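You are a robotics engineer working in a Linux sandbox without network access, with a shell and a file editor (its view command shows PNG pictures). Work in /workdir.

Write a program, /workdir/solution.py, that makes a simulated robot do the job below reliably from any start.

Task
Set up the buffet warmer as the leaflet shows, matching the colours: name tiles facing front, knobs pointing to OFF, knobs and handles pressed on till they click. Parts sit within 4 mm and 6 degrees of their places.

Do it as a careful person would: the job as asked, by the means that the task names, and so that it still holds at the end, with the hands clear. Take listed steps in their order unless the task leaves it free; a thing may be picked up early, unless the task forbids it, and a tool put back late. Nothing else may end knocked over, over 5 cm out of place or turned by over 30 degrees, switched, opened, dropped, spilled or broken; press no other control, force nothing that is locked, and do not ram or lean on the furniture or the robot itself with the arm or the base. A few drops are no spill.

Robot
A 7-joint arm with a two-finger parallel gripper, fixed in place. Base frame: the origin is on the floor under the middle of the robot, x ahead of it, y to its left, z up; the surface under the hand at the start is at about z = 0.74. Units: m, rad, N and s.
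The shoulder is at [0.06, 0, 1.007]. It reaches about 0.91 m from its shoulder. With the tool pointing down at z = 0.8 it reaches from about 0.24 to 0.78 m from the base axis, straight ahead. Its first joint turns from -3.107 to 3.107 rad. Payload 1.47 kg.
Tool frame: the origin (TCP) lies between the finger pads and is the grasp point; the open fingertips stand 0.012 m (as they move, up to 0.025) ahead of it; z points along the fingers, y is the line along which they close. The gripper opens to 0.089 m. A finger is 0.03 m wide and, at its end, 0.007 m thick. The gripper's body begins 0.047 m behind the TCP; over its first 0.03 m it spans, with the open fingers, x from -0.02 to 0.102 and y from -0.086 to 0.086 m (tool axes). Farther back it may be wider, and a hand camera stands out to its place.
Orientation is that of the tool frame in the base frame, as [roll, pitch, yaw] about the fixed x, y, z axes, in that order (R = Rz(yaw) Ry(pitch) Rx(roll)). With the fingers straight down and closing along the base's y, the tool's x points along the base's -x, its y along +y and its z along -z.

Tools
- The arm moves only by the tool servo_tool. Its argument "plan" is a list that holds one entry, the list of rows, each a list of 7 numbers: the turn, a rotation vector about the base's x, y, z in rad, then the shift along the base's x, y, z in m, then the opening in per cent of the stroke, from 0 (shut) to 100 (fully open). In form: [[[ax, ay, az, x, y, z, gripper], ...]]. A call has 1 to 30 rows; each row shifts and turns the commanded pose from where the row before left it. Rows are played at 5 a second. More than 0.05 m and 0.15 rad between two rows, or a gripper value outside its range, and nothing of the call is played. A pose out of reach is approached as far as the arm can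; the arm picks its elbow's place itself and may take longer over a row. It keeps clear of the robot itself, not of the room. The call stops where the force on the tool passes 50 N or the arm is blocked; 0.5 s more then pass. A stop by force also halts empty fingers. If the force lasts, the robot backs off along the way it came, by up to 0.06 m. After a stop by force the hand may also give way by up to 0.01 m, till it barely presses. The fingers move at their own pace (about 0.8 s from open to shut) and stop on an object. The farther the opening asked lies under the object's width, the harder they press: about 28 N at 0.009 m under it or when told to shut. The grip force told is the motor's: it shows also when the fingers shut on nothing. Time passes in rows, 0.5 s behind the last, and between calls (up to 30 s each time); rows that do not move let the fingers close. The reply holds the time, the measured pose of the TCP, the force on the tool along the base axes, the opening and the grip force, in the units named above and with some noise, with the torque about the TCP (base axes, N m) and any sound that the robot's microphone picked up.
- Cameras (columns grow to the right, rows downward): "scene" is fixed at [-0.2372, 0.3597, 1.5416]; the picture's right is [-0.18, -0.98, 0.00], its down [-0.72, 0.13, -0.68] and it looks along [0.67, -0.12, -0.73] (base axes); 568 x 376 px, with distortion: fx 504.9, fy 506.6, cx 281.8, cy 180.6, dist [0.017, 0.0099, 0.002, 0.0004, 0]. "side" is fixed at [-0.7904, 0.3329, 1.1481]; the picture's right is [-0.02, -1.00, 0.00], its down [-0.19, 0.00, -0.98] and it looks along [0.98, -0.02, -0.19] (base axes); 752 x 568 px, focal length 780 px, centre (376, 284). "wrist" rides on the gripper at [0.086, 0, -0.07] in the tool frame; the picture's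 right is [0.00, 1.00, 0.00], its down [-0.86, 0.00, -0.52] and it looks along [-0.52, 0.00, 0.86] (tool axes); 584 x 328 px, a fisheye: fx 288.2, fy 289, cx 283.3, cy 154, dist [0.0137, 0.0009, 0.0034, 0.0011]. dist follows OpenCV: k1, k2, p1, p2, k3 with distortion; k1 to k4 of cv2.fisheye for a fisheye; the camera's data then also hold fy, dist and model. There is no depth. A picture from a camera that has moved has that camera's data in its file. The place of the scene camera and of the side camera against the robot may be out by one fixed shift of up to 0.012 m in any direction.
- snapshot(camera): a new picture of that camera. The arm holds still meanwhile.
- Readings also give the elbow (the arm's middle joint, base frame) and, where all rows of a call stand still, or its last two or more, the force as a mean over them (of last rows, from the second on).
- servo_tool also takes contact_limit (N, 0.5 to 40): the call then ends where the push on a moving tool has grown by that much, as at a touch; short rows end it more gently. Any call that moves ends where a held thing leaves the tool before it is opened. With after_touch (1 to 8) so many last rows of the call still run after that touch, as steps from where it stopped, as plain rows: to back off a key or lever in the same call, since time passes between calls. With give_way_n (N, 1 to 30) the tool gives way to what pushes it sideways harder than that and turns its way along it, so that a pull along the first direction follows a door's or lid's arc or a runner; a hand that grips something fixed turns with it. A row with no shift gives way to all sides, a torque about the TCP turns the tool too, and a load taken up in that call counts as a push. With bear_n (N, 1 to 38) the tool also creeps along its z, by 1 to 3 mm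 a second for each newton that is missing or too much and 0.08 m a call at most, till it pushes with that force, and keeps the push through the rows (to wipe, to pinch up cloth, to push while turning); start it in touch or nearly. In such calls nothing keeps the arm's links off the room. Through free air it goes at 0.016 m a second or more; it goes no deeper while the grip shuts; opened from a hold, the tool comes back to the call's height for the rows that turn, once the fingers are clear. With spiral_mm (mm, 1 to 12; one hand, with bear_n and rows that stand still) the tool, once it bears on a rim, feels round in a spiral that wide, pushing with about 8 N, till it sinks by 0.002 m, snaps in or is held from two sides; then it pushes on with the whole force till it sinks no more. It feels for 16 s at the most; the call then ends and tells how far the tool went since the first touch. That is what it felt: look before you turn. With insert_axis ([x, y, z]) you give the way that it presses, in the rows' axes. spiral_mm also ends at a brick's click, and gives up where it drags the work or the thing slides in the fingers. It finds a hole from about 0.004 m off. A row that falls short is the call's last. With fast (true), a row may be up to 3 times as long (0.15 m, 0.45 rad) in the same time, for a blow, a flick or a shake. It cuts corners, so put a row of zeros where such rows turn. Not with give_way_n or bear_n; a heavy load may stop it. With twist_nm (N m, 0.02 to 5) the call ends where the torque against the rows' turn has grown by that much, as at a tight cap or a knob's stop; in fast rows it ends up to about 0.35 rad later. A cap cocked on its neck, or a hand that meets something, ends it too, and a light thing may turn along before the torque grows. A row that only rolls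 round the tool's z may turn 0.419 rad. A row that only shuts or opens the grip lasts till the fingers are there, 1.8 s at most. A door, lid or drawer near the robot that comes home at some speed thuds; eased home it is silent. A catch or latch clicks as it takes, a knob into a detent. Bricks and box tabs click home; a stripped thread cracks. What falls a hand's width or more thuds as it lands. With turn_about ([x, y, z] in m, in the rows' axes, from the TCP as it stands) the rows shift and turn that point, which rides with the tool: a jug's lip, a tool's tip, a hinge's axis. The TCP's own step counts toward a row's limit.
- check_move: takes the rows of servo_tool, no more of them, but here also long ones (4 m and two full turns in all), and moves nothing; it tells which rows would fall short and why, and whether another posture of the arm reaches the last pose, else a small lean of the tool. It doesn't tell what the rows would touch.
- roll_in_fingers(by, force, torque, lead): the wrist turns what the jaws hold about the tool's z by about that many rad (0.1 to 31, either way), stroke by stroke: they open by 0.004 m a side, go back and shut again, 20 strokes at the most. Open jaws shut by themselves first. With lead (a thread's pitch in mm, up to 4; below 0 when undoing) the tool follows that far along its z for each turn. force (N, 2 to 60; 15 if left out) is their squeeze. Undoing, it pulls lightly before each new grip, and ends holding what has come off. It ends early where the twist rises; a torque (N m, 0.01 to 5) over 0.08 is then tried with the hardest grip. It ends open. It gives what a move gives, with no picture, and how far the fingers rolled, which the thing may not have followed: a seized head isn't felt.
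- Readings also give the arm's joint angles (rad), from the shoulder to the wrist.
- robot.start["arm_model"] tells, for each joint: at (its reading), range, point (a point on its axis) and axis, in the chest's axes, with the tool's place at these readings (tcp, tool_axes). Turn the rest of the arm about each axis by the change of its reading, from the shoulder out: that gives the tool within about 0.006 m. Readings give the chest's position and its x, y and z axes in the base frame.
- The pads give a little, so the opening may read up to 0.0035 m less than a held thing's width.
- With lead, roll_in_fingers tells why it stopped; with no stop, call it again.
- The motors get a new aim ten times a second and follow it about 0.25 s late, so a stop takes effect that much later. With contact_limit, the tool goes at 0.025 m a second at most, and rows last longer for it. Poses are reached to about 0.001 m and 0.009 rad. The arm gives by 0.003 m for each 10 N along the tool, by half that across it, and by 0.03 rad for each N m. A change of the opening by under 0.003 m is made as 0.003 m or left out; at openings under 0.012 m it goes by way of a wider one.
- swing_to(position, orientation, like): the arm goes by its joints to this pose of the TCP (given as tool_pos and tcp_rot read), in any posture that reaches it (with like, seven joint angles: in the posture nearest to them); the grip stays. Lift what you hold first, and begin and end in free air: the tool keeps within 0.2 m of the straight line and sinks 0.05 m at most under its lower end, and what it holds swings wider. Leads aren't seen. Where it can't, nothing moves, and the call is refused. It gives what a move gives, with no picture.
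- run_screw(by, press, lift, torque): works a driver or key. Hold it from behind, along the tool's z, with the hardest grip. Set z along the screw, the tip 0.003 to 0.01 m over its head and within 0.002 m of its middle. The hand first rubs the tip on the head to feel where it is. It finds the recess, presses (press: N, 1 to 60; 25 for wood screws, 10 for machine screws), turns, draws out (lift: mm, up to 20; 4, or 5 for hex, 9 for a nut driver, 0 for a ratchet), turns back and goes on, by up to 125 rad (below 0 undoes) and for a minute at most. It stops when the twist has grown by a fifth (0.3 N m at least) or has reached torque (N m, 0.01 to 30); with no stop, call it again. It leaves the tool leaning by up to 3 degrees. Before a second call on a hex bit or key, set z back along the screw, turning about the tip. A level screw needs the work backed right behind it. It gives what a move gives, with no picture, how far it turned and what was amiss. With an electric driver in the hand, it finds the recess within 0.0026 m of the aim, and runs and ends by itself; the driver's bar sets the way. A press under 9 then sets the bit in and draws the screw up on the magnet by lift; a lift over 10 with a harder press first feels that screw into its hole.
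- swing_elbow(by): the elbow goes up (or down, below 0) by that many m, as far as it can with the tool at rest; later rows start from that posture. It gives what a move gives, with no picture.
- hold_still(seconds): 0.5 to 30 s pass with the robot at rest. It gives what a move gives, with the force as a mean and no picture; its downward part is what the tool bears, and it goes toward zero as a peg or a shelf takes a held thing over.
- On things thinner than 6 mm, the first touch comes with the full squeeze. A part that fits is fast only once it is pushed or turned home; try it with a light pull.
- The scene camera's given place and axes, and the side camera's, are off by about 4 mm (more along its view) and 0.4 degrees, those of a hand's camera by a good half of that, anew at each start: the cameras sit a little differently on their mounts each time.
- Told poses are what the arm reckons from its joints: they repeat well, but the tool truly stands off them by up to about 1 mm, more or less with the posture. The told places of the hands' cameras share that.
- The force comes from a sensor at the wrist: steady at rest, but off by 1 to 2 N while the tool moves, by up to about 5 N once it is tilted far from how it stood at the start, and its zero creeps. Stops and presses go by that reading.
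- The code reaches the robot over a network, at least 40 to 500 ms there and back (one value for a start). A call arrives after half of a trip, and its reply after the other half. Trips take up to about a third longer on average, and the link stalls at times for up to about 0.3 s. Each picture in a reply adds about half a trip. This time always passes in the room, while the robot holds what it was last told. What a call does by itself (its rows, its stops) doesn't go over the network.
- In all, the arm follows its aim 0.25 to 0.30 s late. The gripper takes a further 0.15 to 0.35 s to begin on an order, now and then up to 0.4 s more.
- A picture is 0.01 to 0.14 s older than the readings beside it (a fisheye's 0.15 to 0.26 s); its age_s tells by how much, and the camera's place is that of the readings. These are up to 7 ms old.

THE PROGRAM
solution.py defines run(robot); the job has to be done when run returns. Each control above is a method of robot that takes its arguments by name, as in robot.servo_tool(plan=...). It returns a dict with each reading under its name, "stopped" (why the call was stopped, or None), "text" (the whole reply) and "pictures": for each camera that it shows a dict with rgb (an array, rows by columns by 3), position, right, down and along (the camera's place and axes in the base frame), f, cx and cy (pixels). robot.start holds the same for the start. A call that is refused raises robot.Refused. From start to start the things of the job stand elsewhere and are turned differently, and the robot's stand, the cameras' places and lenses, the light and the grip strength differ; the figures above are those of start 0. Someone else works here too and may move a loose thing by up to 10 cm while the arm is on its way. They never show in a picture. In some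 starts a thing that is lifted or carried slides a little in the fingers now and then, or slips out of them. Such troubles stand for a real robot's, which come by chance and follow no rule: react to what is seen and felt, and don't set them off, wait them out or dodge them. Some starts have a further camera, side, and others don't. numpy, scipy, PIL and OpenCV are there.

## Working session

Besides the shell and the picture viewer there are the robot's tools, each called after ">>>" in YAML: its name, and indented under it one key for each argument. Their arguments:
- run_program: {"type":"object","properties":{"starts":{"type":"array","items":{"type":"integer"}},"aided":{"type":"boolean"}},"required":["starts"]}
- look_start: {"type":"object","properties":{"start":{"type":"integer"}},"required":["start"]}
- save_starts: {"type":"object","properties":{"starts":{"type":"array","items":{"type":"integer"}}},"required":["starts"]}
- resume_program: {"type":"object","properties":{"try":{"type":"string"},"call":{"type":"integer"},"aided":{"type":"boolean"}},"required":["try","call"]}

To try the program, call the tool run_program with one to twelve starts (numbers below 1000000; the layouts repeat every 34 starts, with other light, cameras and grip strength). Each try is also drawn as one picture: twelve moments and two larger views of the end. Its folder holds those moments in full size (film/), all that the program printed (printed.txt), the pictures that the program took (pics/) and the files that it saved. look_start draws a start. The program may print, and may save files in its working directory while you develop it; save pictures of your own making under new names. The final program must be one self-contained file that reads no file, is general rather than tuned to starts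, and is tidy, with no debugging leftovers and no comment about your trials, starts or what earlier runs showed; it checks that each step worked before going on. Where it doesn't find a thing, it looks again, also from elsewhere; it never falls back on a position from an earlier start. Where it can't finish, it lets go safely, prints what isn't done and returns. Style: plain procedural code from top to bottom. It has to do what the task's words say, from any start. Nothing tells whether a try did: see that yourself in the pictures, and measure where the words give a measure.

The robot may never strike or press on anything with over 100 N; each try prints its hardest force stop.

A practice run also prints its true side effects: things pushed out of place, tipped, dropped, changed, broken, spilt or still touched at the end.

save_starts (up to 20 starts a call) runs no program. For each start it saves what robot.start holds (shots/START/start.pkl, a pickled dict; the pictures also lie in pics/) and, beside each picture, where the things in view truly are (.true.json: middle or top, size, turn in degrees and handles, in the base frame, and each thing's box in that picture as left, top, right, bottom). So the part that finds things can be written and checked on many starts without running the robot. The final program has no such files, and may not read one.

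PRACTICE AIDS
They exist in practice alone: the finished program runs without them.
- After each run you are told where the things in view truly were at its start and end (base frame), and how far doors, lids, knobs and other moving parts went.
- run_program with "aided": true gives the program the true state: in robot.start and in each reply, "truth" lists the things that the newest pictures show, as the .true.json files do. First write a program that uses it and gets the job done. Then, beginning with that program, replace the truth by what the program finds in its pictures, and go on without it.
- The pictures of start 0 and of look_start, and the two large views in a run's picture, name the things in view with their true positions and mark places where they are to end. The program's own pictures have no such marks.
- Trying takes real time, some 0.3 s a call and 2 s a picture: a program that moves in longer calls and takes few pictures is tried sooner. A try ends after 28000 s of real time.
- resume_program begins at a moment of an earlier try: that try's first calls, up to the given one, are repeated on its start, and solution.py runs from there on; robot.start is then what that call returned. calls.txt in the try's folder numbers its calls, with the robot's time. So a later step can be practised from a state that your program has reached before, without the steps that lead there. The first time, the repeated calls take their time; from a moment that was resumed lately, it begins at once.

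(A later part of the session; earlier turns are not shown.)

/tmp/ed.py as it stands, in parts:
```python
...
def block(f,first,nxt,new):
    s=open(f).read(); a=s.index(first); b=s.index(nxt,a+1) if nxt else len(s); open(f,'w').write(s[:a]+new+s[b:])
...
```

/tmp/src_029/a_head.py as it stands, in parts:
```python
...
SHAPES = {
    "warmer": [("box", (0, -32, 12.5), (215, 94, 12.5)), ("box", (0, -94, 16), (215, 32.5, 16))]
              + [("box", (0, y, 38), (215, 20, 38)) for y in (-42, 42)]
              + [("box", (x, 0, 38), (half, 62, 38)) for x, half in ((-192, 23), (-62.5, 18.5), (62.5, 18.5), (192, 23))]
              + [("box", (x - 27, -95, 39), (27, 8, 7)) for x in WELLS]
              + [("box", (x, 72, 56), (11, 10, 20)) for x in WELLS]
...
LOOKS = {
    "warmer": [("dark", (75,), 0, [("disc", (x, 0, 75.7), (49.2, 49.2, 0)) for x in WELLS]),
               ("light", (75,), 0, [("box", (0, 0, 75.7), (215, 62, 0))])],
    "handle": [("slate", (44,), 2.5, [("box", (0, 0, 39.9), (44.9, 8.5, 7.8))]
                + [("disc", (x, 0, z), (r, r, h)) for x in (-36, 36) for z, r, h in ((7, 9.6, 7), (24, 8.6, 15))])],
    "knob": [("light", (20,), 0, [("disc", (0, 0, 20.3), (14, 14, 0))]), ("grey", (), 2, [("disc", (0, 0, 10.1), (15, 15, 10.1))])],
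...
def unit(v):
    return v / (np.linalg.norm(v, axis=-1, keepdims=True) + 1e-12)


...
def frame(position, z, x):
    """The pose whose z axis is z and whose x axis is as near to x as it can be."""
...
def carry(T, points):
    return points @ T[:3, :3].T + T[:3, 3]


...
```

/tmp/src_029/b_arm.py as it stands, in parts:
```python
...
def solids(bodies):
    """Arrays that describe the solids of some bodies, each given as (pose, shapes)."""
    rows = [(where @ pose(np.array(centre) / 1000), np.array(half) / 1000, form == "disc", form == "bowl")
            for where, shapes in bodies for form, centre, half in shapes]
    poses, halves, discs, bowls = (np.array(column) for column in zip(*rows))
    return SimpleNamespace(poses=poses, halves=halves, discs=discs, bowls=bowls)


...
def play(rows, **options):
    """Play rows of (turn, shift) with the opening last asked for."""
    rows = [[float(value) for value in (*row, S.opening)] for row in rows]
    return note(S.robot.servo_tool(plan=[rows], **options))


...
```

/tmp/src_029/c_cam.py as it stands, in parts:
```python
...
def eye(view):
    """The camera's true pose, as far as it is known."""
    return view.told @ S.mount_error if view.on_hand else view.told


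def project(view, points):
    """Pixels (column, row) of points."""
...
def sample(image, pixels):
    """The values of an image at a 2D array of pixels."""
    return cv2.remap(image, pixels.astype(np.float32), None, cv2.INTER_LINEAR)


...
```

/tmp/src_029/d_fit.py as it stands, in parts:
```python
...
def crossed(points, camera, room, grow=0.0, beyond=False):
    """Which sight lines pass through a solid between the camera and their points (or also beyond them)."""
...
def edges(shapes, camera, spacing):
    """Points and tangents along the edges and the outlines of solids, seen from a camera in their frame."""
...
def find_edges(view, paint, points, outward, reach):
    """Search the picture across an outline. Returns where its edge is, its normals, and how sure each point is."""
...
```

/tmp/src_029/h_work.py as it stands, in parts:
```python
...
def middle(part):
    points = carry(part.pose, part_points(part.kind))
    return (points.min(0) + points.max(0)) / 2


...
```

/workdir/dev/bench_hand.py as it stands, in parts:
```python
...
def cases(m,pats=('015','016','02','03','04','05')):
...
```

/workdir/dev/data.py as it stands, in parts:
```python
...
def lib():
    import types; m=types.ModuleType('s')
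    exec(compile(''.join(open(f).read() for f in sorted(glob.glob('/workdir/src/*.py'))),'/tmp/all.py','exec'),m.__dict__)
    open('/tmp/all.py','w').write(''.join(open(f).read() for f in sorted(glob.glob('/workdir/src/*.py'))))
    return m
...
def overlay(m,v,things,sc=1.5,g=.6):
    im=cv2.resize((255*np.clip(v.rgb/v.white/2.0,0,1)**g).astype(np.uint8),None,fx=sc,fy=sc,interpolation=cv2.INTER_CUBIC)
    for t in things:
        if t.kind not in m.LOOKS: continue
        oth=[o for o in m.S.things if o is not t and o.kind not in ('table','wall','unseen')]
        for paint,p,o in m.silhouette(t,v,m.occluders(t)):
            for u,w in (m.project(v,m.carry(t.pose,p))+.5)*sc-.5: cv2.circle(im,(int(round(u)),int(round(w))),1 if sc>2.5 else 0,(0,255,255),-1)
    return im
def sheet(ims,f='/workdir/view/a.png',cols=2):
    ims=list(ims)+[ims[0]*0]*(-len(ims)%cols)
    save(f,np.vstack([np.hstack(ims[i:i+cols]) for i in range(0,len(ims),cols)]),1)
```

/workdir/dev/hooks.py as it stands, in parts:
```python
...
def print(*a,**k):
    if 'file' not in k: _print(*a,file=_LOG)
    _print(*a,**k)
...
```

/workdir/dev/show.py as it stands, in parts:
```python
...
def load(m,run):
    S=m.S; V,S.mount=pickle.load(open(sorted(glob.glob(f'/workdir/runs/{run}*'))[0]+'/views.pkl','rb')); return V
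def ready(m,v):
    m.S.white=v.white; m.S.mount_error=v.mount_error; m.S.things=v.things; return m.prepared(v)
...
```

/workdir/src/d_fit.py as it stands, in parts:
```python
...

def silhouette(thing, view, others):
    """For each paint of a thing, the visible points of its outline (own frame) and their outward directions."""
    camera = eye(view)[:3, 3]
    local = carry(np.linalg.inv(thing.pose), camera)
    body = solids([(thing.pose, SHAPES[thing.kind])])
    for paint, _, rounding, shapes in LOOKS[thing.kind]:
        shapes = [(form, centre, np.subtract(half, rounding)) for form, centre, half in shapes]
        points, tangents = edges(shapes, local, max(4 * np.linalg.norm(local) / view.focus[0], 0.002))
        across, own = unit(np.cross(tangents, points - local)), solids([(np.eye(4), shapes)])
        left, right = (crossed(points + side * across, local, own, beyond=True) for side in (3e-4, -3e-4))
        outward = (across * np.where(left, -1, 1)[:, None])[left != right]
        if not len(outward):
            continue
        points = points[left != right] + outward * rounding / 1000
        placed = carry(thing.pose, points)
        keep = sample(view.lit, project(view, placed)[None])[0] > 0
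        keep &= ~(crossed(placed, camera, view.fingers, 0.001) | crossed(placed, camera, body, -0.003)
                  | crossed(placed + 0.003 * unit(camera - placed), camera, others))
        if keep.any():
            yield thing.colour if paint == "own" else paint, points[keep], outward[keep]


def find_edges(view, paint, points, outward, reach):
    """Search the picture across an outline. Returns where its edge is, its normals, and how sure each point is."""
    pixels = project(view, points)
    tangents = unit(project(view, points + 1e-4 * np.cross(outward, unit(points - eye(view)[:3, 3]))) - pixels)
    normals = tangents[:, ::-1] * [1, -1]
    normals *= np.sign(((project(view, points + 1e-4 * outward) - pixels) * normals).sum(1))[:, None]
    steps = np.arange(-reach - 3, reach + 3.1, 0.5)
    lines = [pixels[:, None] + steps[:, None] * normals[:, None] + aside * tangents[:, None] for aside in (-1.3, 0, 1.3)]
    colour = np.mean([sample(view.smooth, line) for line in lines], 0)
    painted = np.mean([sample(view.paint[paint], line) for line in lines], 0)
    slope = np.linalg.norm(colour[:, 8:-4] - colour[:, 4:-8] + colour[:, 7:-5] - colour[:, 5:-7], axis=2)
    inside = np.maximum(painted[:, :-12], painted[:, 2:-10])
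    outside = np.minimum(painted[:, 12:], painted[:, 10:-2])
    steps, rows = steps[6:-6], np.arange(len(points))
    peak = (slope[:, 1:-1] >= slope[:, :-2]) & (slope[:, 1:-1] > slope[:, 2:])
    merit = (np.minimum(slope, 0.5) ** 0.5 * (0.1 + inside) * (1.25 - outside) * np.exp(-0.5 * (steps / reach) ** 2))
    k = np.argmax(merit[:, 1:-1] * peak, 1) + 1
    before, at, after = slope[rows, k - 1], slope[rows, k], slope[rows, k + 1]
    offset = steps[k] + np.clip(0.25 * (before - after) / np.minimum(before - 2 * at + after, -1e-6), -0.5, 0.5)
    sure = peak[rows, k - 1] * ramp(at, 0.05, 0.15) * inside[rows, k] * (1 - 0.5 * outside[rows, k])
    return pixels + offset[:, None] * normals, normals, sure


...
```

```bash
cd /workdir/dev; cat show.py data.py mshow.py dshow.py; grep -n "TAKE lid" -A 34 ../runs/029_start121/log.txt | cut -c1-170 | head -90
```

```text
# show.py run views... [-s scale] [-c cols] [-z] : pictures with fitted outlines (z: crop about the fitted thing)
from data import *
import argparse
ap=argparse.ArgumentParser(); ap.add_argument('run'); ap.add_argument('v',type=int,nargs='*'); ap.add_argument('-s',type=float,default=.9); ap.add_argument('-c',type=int,default=3); ap.add_argument('-z',type=int,default=0); ap.add_argument('-n',action='store_true')
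def load(m,run):
    S=m.S; V,S.mount=pickle.load(open(sorted(glob.glob(f'/workdir/runs/{run}*'))[0]+'/views.pkl','rb')); return V
def ready(m,v):
    m.S.white=v.white; m.S.mount_error=v.mount_error; m.S.things=v.things; return m.prepared(v)
if __name__=='__main__':
    a=ap.parse_args(); m=lib(); V=load(m,a.run); ims=[]
    for k in a.v:
        v=ready(m,V[k]); T=[]
        for kind,col,P0,P in v.fits:
            c=[t for t in v.things if t.kind==kind and t.colour==col]
            t=min(c,key=lambda t:np.linalg.norm(t.pose[:3,3]-P0[:3,3])) if c else m.new_thing(kind,P,col)
            if v.held and v.held[0]==kind: 
                h=[x for x in v.things if getattr(x,'is_held',0)]; t=h[0] if h else t
            t.pose=P
            if not any(t is x for x in T): T.append(t)
        im=overlay(m,v,[] if a.n else T,a.s)
        if a.z:
            c=m.project(v,m.carry(T[0].pose,m.part_points(T[0].kind)).mean(0)) if T else np.array([283,200])
            o=(np.clip(c-a.z/2,0,[584-a.z,328-a.z])*a.s).astype(int); n=int(a.z*a.s)-1; im=im[o[1]:o[1]+n,o[0]:o[0]+n].copy()
        cv2.putText(im,str(k),(3,14),0,.5,(255,255,0),1); ims.append(im)
    sheet(ims,cols=a.c)
import sys,time,pickle,glob; sys.path.insert(0,'/workdir'); sys.path.insert(0,'/workdir/dev')
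import numpy as np, cv2
from truth import truth
from cam import start, save
np.set_printoptions(precision=2,suppress=True,linewidth=170)
IDS=[2,3,5,6,7,11,12,22,23,27]
def lib():
    import types; m=types.ModuleType('s')
    exec(compile(''.join(open(f).read() for f in sorted(glob.glob('/workdir/src/*.py'))),'/tmp/all.py','exec'),m.__dict__)
    open('/tmp/all.py','w').write(''.join(open(f).read() for f in sorted(glob.glob('/workdir/src/*.py'))))
    return m
def views(i):
    V,mount=pickle.load(open(f'/workdir/runs/008_start{i}/views.pkl','rb'))
    for v in V: v.smooth=cv2.GaussianBlur(v.rgb.astype(np.float32),(0,0),.6)
    return V,mount
def setup(m,i):
    """state + prepared views of data set i"""
    S=m.S; V,mount=views(i); st=start(i); m.S.clicked=False; m.note(st); m.load_arm(st); S.mount=mount; S.mount_error=np.eye(4); S.white=None; S.things=[]; S.held=None; S.table=.74
    S.white=m.new_view(st['pictures']['wrist'],True).white
    for v in V: v.tool=v.told@np.linalg.inv(mount); m.prepared(v)
    return V
KINDS=dict(warmer='warmer',lid='lid',crock='crock',tile='tile',spoon='spoon',knob='knob')
def true_things(m,T):
    out=[]
    for t in T:
        k=[k for k in KINDS if k in t['name']][0]; c=t['name'].split()[0]
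        P=m.pose(list(t['centre'][:2])+[t['foot_top_z'][0]],(0,0,np.radians(t['yaw'])))
        if k=='warmer': P=P@m.pose((0,.0225,0))
        out.append(m.new_thing(k,P,c if c in m.COLOURS else None)); out[-1].racked=k in('tile','spoon') and P[2,3]>.748
    return out
def overlay(m,v,things,sc=1.5,g=.6):
    im=cv2.resize((255*np.clip(v.rgb/v.white/2.0,0,1)**g).astype(np.uint8),None,fx=sc,fy=sc,interpolation=cv2.INTER_CUBIC)
    for t in things:
        if t.kind not in m.LOOKS: continue
        oth=[o for o in m.S.things if o is not t and o.kind not in ('table','wall','unseen')]
        for paint,p,o in m.silhouette(t,v,m.occluders(t)):
            for u,w in (m.project(v,m.carry(t.pose,p))+.5)*sc-.5: cv2.circle(im,(int(round(u)),int(round(w))),1 if sc>2.5 else 0,(0,255,255),-1)
    return im
def sheet(ims,f='/workdir/view/a.png',cols=2):
    ims=list(ims)+[ims[0]*0]*(-len(ims)%cols)
    save(f,np.vstack([np.hstack(ims[i:i+cols]) for i in range(0,len(ims),cols)]),1)
# mshow.py zoom scale cols run:v,v run:v,v ... (n prefix: no outline)
from show import *
m=lib(); z,sc,cols=int(sys.argv[1]),float(sys.argv[2]),int(sys.argv[3]); ims=[]
for arg in sys.argv[4:]:
    run,vs=arg.split(':'); V=load(m,run)
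    for k in vs.split(','):
        bare=k[0]=='n'; k=int(k.lstrip('n')); v=ready(m,V[k]); T=[]
        for kind,col,P0,P in v.fits:
            c=[t for t in v.things if t.kind==kind and t.colour==col]
            h=[x for x in c if x.is_held]
            t=h[0] if h else min(c,key=lambda t:np.linalg.norm(t.pose[:3,3]-P0[:3,3])) if c else m.new_thing(kind,P,col)
            t.pose=P
            if not any(t is x for x in T): T.append(t)
        im=overlay(m,v,[] if bare else T,sc)
        if z:
            c=m.project(v,m.carry(T[0].pose,m.part_points(T[0].kind)).mean(0)) if T else np.array([283,200])
            o=(np.clip(c-z/2,0,[584-z,328-z])*sc).astype(int); n=int(z*sc)-1; im=im[o[1]:o[1]+n,o[0]:o[0]+n].copy()
        cv2.putText(im,run.split('start')[-1]+':%d'%k,(3,14),0,.5,(255,255,0),1); ims.append(im)
sheet(ims,cols=cols)
# dshow.py kind zoom : crops of the dropped parts
from show import *
m=lib(); ims=[]; z=int(sys.argv[2]); sc=float(sys.argv[3])
for f in sorted(glob.glob('/workdir/runs/*/cases.pkl')):
    run=f.split('/')[-2]; V=load(m,run)
    for kind,col,a,b,lost,T in pickle.load(open(f,'rb')):
        if kind not in sys.argv[1].split(','): continue
        v=ready(m,V[a+int(sys.argv[4])]); c=np.array(min(T,key=lambda t:np.linalg.norm(t['centre']-lost))['centre']) if T else np.r_[lost[:2],.75]
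        p=m.project(v,c); o=np.clip(p-z/2,0,[584-z,328-z]).astype(int)
        im=cv2.resize(v.rgb[o[1]:o[1]+z,o[0]:o[0]+z],None,fx=sc,fy=sc,interpolation=cv2.INTER_CUBIC); im=np.clip(im*(150/np.percentile(im,80)),0,255).astype(np.uint8)
        cv2.putText(im,'%s:%d %s'%(run.split('start')[-1],a,col or kind),(3,14),0,.45,(255,255,0),1); ims.append(im)
sheet(ims,cols=6)
159:t739 TAKE lid None cost 0.0 w29 grip z [ 0. -0. -1.] x [-0.  1. -0.] at [ 305.1 -239.3    0.2] r[0.  0.  0.2] [0.  0.5 0.  1.8 0.  0.9 0. ]
160-    v46 fit lid 0.73 d [0.1 0.2 0. ] t [0. 0. 0.] [ 305.2 -239.2    0.2] r[0.  0.  0.2]
161-      shows 0.73
162-    t754 play {} asked [0. 0. 0.] went [0.3 0.  0.4] F [0.5 0.4 1.7] gap 29.6 |  
163-    v47 fit lid 0.45 d [-0.5 -0.   0.2] t [-0.  0.  0.] in hand
164-      slid [-0.5  0.   0.2]
165-      TRUE in hand-est [-0.2  0.2  1.1] yaw 138.3 tilt 0
166-    v47 fit warmer 0.64 d [-0.3  0.1 -0. ] t [0. 0. 0.] [0. 0. 0.] r[0. 0. 0.]
167-      above 4.8 at [-125.3    0.4] -0.1 F [ 0.6 -0.1  1.5] off [0.2 0.5] gap 29.6
168-      above 7.4 at [-118.8    0.9] -0.0 F [ 0.4 -0.7  1.7] off [-0.3  0.8] gap 29.6
169-      above 5.0 at [-125.7   -0.3] -0.1 F [ 0.8 -0.1  1.5] off [-0.4 -0.6] gap 29.6
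170-      above 5.4 at [-124.1    0.1] -0.6 F [ 0.5 -0.4  1.3] off [-0.2 -0.2] gap 29.6
171-      above 5.0 at [-127.3    1.1] -0.1 F [0.7 0.3 1.4] off [-0.8  0.5] gap 29.6
172-      above 5.0 at [-125.4    1.6] -0.0 F [ 0.7 -0.3  1.3] off [-0.1 -0.3] gap 29.6
173-      above 5.0 at [-125.5   -0.6] -0.7 F [0.8 0.  1.4] off [-0.3  0.1] gap 29.6
174-      above 5.7 at [-125.1   -2.2] -0.1 F [0.8 0.2 1.1] off [-0.3  0.3] gap 29.6
175-      above 5.9 at [-122.2   -1.4] -0.1 F [0.8 0.1 0.9] off [ 0.5 -0.3] gap 29.6
176-      above 6.2 at [-122.9    1.7] 0.1 F [ 0.6 -0.9  1. ] off [-0.   0.6] gap 29.6
177-      above 7.3 at [-124.6    3. ] 0.1 F [ 0.9 -0.6  0.1] off [0.4 0.7] gap 29.6
178-      above 5.4 at [-127.     1.5] 0.1 F [ 0.6 -0.1  1.5] off [0.3 0.4] gap 29.6
179-      above 5.4 at [-126.4   -1.6] -0.4 F [ 0.8 -0.4  1.6] off [ 1.  -0.1] gap 29.6
180-      above 8.2 at [-125.6   -4.3] 0.1 F [0.7 0.  0.9] off [-0.2  0.3] gap 29.6
181-      above 7.0 at [-122.8   -4.3] 0.1 F [0.5 0.1 1.1] off [-0.1 -0. ] gap 29.6
182-      above 6.1 at [-121.    -2.1] 0.1 F [ 0.6 -0.1  0.8] off [0.1 0.2] gap 29.6
183-      above 7.3 at [-120.2    0.5] 0.2 F [ 0.9 -0.4  1.1] off [0.1 0.5] gap 29.6
184-      above 7.4 at [-121.2    2.2] 0.2 F [ 0.4 -1.3  1.3] off [-0.2 -0.2] gap 29.6
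185-      above 8.6 at [-122.9    4.7] 0.1 F [ 1.  -1.4  1.6] off [0.1 0.7] gap 29.6
186-      above 9.5 at [-125.4    5.4] 0.1 F [ 0.8 -0.1  1.4] off [-0.4  0.5] gap 29.6
187-      above 8.4 at [-127.5    4.6] 0.1 F [ 0.9 -0.6  1.3] off [-0.   0.4] gap 29.6
188-      above 5.3 at [-128.9    2. ] 0.1 F [ 1.5 -0.8  1.1] off [ 0.3 -0.3] gap 29.6
189-    t917 play {'bear_n': 5, 'insert_axis': [0, 0, -1]} asked [0. 0. 0.] went [ 0.   0.9 -0.4] F [-0.2 -1.9  4.9] gap 29.6 |  
190-    t918 NEWPOS crock lid [497. 500. 859.] tilt 0 yaw 91.0 tool [496.  501.6 887. ] was []
191-    v48 SITS lid None True 0.44 [-2.2  2.3 -0.8] [-0.6 -0.2 -0. ]
192-      TRUE placed-est [-2.6  2.7  0.3] yaw 136.2 tilt 0
193-    v49 fit lid 0.88 d [ 1.3 -1.2  0. ] t [0. 0. 0.] [ 355.8 -122.4    0.3] r[0.  0.  0.2]
--
195:t932 TAKE lid None cost 0.0 w29 grip z [ 0. -0. -1.] x [-0.  1. -0.] at [ 355.8 -122.4    0.3] r[0.  0.  0.2] [ 0.1  0.9 -0.   1.   0.   1.3  0.1]
196-    v50 fit lid 0.56 d [-0.  0.  0.] t [0. 0. 0.] [ 355.8 -122.4    0.3] r[0.  0.  0.2]
197-      shows 0.52
198-    t948 play {} asked [0. 0. 0.] went [-0.5 -0.2  0.3] F [ 0.6 -0.9  1.3] gap 29.2 |  
199-    v51 fit lid 0.28 d [-0. -0.  0.] t [0. 0. 0.] in hand
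200-      slid [-0.  0.  1.]
201-      TRUE in hand-est [-0.2  0.6  0.7] yaw 134.9 tilt 4
202-    v51 fit warmer 0.65 d [-0.2 -0.2 -0. ] t [ 0.  0. -0.] [0. 0. 0.] r[ 0.  0. -0.]
203-      above 3.6 at [-0.  0.] 0.3 F [1.  0.3 1.1] off [0.2 0.5] gap 29.2
204-      above 5.1 at [5.9 0.1] 0.3 F [1.1 0.5 1. ] off [-0.3  0.2] gap 29.2
205-      above 3.5 at [-0.3  0.3] 0.3 F [0.8 0.4 1.3] off [-0.2  0.4] gap 29.2
206-      above 3.5 at [1.  0.1] 0.3 F [ 0.9 -0.1  1.1] off [-0.1 -0. ] gap 29.2
207-      above 3.9 at [-0.8 -0. ] 0.4 F [ 0.7 -0.1  1.3] off [0.1 0.1] gap 29.2
208-      above 3.4 at [-0.3  1.3] -0.2 F [1.1 0.  1.1] off [-0.1 -0. ] gap 29.2
209-      above 3.5 at [-1.  -1.1] 0.4 F [ 0.8 -0.3  1.3] off [-0.9 -0.2] gap 29.2
210-      above 3.6 at [-0.1 -2. ] -0.0 F [0.8 0.6 1.4] off [0.2 0.6] gap 29.2
211-      above 3.9 at [ 1.9 -0.3] -0.0 F [0.8 0.2 1.5] off [-0.2  0.6] gap 29.2
212-      above 3.7 at [1.6 1.8] -0.1 F [ 0.8 -0.3  0.8] off [-0.4  0.6] gap 29.2
213-      above 3.4 at [-0.2  2.1] -0.1 F [0.9 0.1 1.6] off [-0.  -0.3] gap 29.2
214-      above 3.4 at [-2.5  1.3] 0.3 F [ 0.9 -0.1  1.4] off [-0.2  0.1] gap 29.2
215-      above 3.5 at [-2.4 -0.4] -0.3 F [1.1 0.  1.2] off [0.1 0.9] gap 29.2
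216-      above 7.3 at [ 0.3 -4.7] 0.3 F [0.6 0.4 1.4] off [0.4 0.2] gap 29.2
217-      above 5.4 at [ 2.9 -3.7] -0.2 F [0.6 1.3 0.9] off [0.6 0.5] gap 29.2
218-      above 4.8 at [ 3.4 -2.7] -0.1 F [0.8 0.1 1.3] off [-1.  -0.2] gap 29.2
219-      above 5.6 at [4.9 1. ] -0.3 F [0.8 0.1 1.5] off [0.2 1.1] gap 29.2
220-      above 6.5 at [4.1 2.8] 0.4 F [ 0.8 -0.1  0.9] off [0.1 0.2] gap 29.2
221-      above 6.8 at [2.4 4.5] -0.1 F [ 0.9 -1.4  1.9] off [0.1 0.3] gap 29.2
222-      above 5.9 at [-0.3  4.8] 0.1 F [ 1.1 -1.4  1.2] off [-0.3  0. ] gap 29.2
223-      above 3.7 at [-2.2  3.2] 0.1 F [ 1.2 -0.5  1. ] off [ 0.3 -0.7] gap 29.2
224-    t1106 play {'bear_n': 5, 'insert_axis': [0, 0, -1]} asked [0. 0. 0.] went [ 0.   0.  -0.1] F [-0.2 -2.   3.7] gap 29.2 |  
225-    t1107 NEWPOS crock lid [586. 411. 859.] tilt 0 yaw 89.0 tool [586.  411.5 883.6] was [array([497., 500., 859.])]
226-    v52 SITS lid None True 0.46 [-0.8  2.6 -0.6] [-0.7 -0.2  0. ]
227-      TRUE placed-est [-1.7  3.1  0.3] yaw 134.2 tilt 0
228-    v53 fit lid 0.85 d [0.2 0.4 0. ] t [0. 0. 0.] [ 538.2 -171.     0.3] r[0.  0.  0.2]
229-      shows 0.85
230:t1117 TAKE lid None cost 0.3 w29 grip z [-0.   0.5 -0.9] x [-0.   0.9  0.5] at [ 538.2 -171.     0.3] r[0.  0.  0.2] [-0.2  0.8  0.1  1.4  0.1  0.4 -0.2]
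231-    v54 fit lid 0.84 d [0.2 0.1 0. ] t [0. 0. 0.] [ 538.4 -170.9    0.3] r[0.  0.  0.2]
232-      shows 0.90
233-    t1133 play {} asked [0. 0. 0.] went [0.2 0.6 0.2] F [ 0.7 -0.8  0.9] gap 29.6 |  
234-    v55 fit lid 0.40 d [-0.3 -0.  -0. ] t [ 0.  -0.2 -0. ] in hand
235-      slid [-0.8 -0.   0.8]
236-      TRUE in hand-est [ 0.1 -1.  -0.8] yaw -64.5 tilt 0
237-    v55 fit warmer 0.78 d [0.1 0.4 0. ] t [ 0.  0. -0.] [0. 0. 0.] r[ 0.  0. -0.]
238-      above -0.5 at [125.5   0.4] -14.9 F [0.8 0.  1.7] off [0.1 0.3] gap 29.6
239-    t1161 play {'bear_n': 5, 'insert_axis': [0, 0, -1]} asked [0. 0. 0.] went [ 0.1  0.1 -0.1] F [-0.8 -1.4  5.1] gap 29.6 |  
240-    t1163 NEWPOS crock lid [674. 319. 859.] tilt 0 yaw -124.0 tool [670.8 317.6 886.9] was [array([586., 411., 859.])]
241-    v56 SITS lid None True 0.48 [0.5 0.5 0.2] [-0.  0. -0.]
242-      TRUE placed-est [0.6 0.5 0.2] yaw -78.8 tilt 0
243-    v57 fit tile 0.37 d [-0.5  2.6  0. ] t [0.  0.  8.8] [ -22.  -282.6   12.2] r[0. 0. 8.]
244-      shows 0.40
245-t1170 TAKE tile yellow cost 2.8 w6 grip z [ 0.3 -0.  -0.9] x [ 0.9 -0.   0.3] at [ -22.  -282.6   12.2] r[0. 0. 8.] [ 0.8 -0.2  0.   2.6 -0.5  0.8  1.8]
246-    v58 fit tile 0.47 d [ 1.2 -0.5  0. ] t [ 0.   0.  -4.4] [ -20.9 -283.1   12.2] r[0.  0.  3.6]
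247-      shows 0.31
248-    t1188 play {} asked [0. 0. 0.] went [ 0.2  1.1 -0.1] F [ 0.7 -0.3  0.6] gap 6.1 |  
```

```bash
cd /workdir/dev; python mshow.py 130 2.6 3 029_start124:n68,n69,n93,68,69,93
```

```text
(no output)
```

View /workdir/view/a.png

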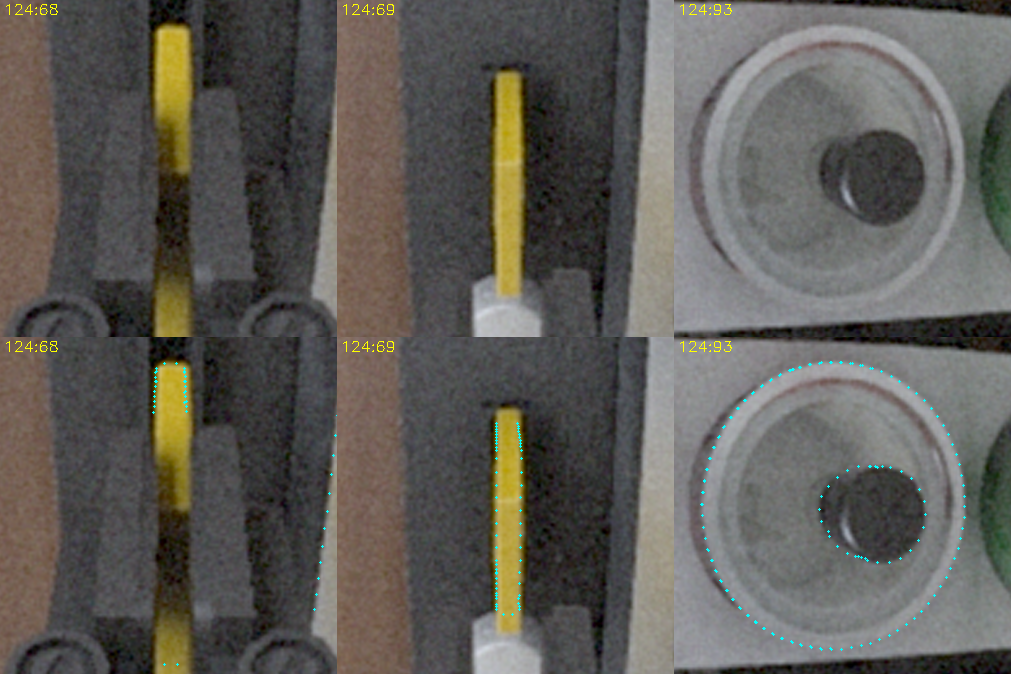

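```bash
cd /workdir/dev; cat > t70.py <<'E'
from show import *
m=lib(); V=load(m,'029_start124'); ims=[]
for k in (90,91,92,93):
    v=ready(m,V[k]); t=[t for t in v.things if t.kind=='tile' and t.colour=='yellow'][0]
    for T in ([],[t]):
        im=overlay(m,v,T,3); c=m.project(v,m.middle(t)); o=(np.clip(c-40,0,[584-80,328-80])*3).astype(int); ims.append(im[o[1]:o[1]+239,o[0]:o[0]+239])
sheet(ims,cols=4)
E
python t70.py; grep -h "SITS" ../runs/02[69]*/log.txt | awk '{print $3, $6}' | python -c "
import sys,collections,numpy as np
d=collections.defaultdict(list)
for l in sys.stdin:
    k,s=l.split(); d[k].append(float(s))
for k,v in d.items(): print(k,len(v),np.sort(v)[:14],np.percentile(v,[10,50,90]))
"
```

```text
crock 72 [0.43 0.44 0.46 0.48 0.48 0.48 0.48 0.48 0.49 0.5  0.51 0.51 0.52 0.52] [0.481 0.68  0.77 ]
lid 146 [0.19 0.2  0.21 0.22 0.22 0.22 0.23 0.24 0.43 0.44 0.45 0.46 0.46 0.46] [0.47  0.535 0.6  ]
tile 150 [0.51 0.53 0.53 0.54 0.55 0.55 0.56 0.57 0.57 0.57 0.58 0.59 0.59 0.59] [0.608 0.83  0.9  ]
spoon 150 [0.23 0.29 0.3  0.31 0.35 0.38 0.38 0.42 0.42 0.44 0.53 0.59 0.6  0.67] [0.68 0.8  0.97]
handle 52 [0.39 0.4  0.41 0.43 0.43 0.44 0.44 0.44 0.44 0.44 0.45 0.45 0.46 0.46] [0.44 0.52 0.6 ]
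```

View /workdir/view/a.png

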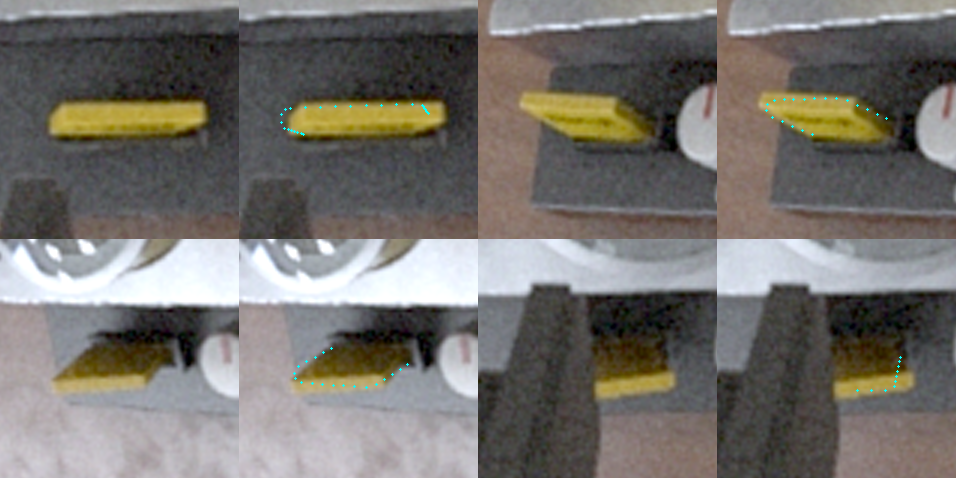

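```bash
cd /workdir
cat dev/ed.py; cat dev/t62.py | head -30; python - <<'E'
import sys; sys.path.insert(0,'/workdir/dev')
from ed import *
block(D,"def silhouette(","def find_edges(",'''def outline(thing, camera, spacing):
    """For each paint of a thing, the points of its outline and their outward directions; all in its own frame."""
    for paint, _, rounding, shapes in LOOKS[thing.kind]:
        shapes = [(form, centre, np.subtract(half, rounding)) for form, centre, half in shapes]
        points, tangents = edges(shapes, camera, spacing)
        across, own = unit(np.cross(tangents, points - camera)), solids([(np.eye(4), shapes)])
        left, right = (crossed(points + side * across, camera, own, beyond=True) for side in (3e-4, -3e-4))
        outward = (across * np.where(left, -1, 1)[:, None])[left != right]
        if len(outward):
            yield thing.colour if paint == "own" else paint, points[left != right] + outward * rounding / 1000, outward


def silhouette(thing, view, others):
    """What a view shows of a thing's outline."""
    camera = eye(view)[:3, 3]
    local = carry(np.linalg.inv(thing.pose), camera)
    body = solids([(thing.pose, SHAPES[thing.kind])])
    for paint, points, outward in outline(thing, local, max(4 * np.linalg.norm(local) / view.focus[0], 0.002)):
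        placed = carry(thing.pose, points)
        keep = sample(view.lit, project(view, placed)[None])[0] > 0
        keep &= ~(crossed(placed, camera, view.fingers, 0.001) | crossed(placed, camera, body, -0.003)
                  | crossed(placed + 0.003 * unit(camera - placed), camera, others))
        if keep.any():
            yield paint, points[keep], outward[keep]


''')
E
cd dev; python - <<'E'
from show import *
import collections
for f in sorted(glob.glob('/workdir/runs/*/cases.pkl')):
    print(f.split('/')[-2],[(k,a,b,len(T),T[0]['tilt'] if T else None) for k,c,a,b,l,T in pickle.load(open(f,'rb'))])
E
```

```text
import re
def sub(f,a,b):
    s=open(f).read(); assert s.count(a)==1,(f,a,s.count(a)); open(f,'w').write(s.replace(a,b))
def block(f,first,nxt,new):
    s=open(f).read(); a=s.index(first); b=s.index(nxt,a+1) if nxt else len(s); open(f,'w').write(s[:a]+new+s[b:])
A,B,C,D,E,F,G,H=['/workdir/src/'+x+'.py' for x in 'a_head b_arm c_cam d_fit e_search f_survey g_plan h_work'.split()]
# crock profile: fit stacked discs to survey views
from show import *
m=lib(); S=m.S
for run in ('026_start34','026_start50','026_start55'):
    V=load(m,run); views=[ready(m,v) for v in V[:4]+V[7:9]]; ready(m,V[11]); S.held=None
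    out=[]
    for rb in (37,39,40,41,42,43,45):
        m.LOOKS['crock']=[("own",(76,),0,[("disc",(0,0,z),(r,r,4.75)) for z in np.arange(4.75,76,9.5) for r in [rb+(48-rb)*z/76]])]
        out.append(np.mean([m.fit(m.SimpleNamespace(**vars(t)) and t,views,(1e-5,1e-5,0,0,0,0),(3,)) for t in S.things if t.kind=='crock']))
    print(run,np.round(out,3))
027_start68 [('handle', 15, 18, 0, None), ('knob', 20, 23, 1, 180), ('knob', 25, 28, 2, 180), ('knob', 30, 33, 3, 180), ('lid', 38, 41, 1, 0), ('tile', 43, 46, 1, 68), ('tile', 48, 51, 1, 90), ('tile', 53, 56, 1, 14), ('spoon', 58, 61, 1, 40), ('spoon', 63, 66, 1, 90), ('spoon', 68, 71, 1, 89)]
027_start69 [('handle', 13, 16, 0, None), ('knob', 21, 24, 2, 0), ('knob', 26, 29, 3, 0), ('tile', 40, 43, 1, 149), ('tile', 45, 48, 1, 70), ('tile', 50, 53, 1, 0), ('spoon', 55, 58, 1, 89), ('spoon', 60, 63, 1, 66), ('spoon', 65, 68, 1, 90)]
027_start72 [('handle', 15, 18, 0, None), ('knob', 20, 23, 1, 0), ('knob', 25, 28, 2, 0), ('knob', 30, 33, 3, 0), ('tile', 43, 46, 1, 0), ('tile', 48, 51, 1, 90), ('tile', 53, 56, 1, 90), ('spoon', 58, 61, 1, 89), ('spoon', 63, 66, 1, 89), ('spoon', 68, 71, 1, 89)]
027_start76 [('handle', 13, 16, 0, None), ('handle', 18, 21, 0, None), ('knob', 23, 26, 1, 0), ('knob', 28, 31, 2, 180), ('knob', 33, 36, 3, 180), ('tile', 46, 49, 1, 72), ('tile', 51, 54, 1, 90), ('tile', 56, 59, 1, 108), ('spoon', 61, 64, 1, 89), ('spoon', 66, 69, 1, 31), ('spoon', 71, 74, 1, 114)]
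028_start77 [('crock', 19, 22, 1, 0), ('crock', 24, 27, 1, 48), ('crock', 29, 32, 1, 0), ('lid', 34, 37, 1, 31), ('lid', 39, 42, 2, 0), ('lid', 44, 47, 3, 0)]
028_start78 [('crock', 19, 22, 1, 39), ('crock', 24, 27, 1, 84), ('crock', 29, 32, 1, 0), ('lid', 34, 37, 1, 0), ('lid', 39, 42, 2, 29), ('lid', 44, 47, 3, 29)]
028_start82 [('crock', 19, 22, 1, 0), ('crock', 24, 27, 1, 0), ('crock', 29, 32, 1, 0), ('lid', 34, 37, 1, 0), ('lid', 39, 42, 2, 0), ('lid', 44, 47, 3, 0)]
```

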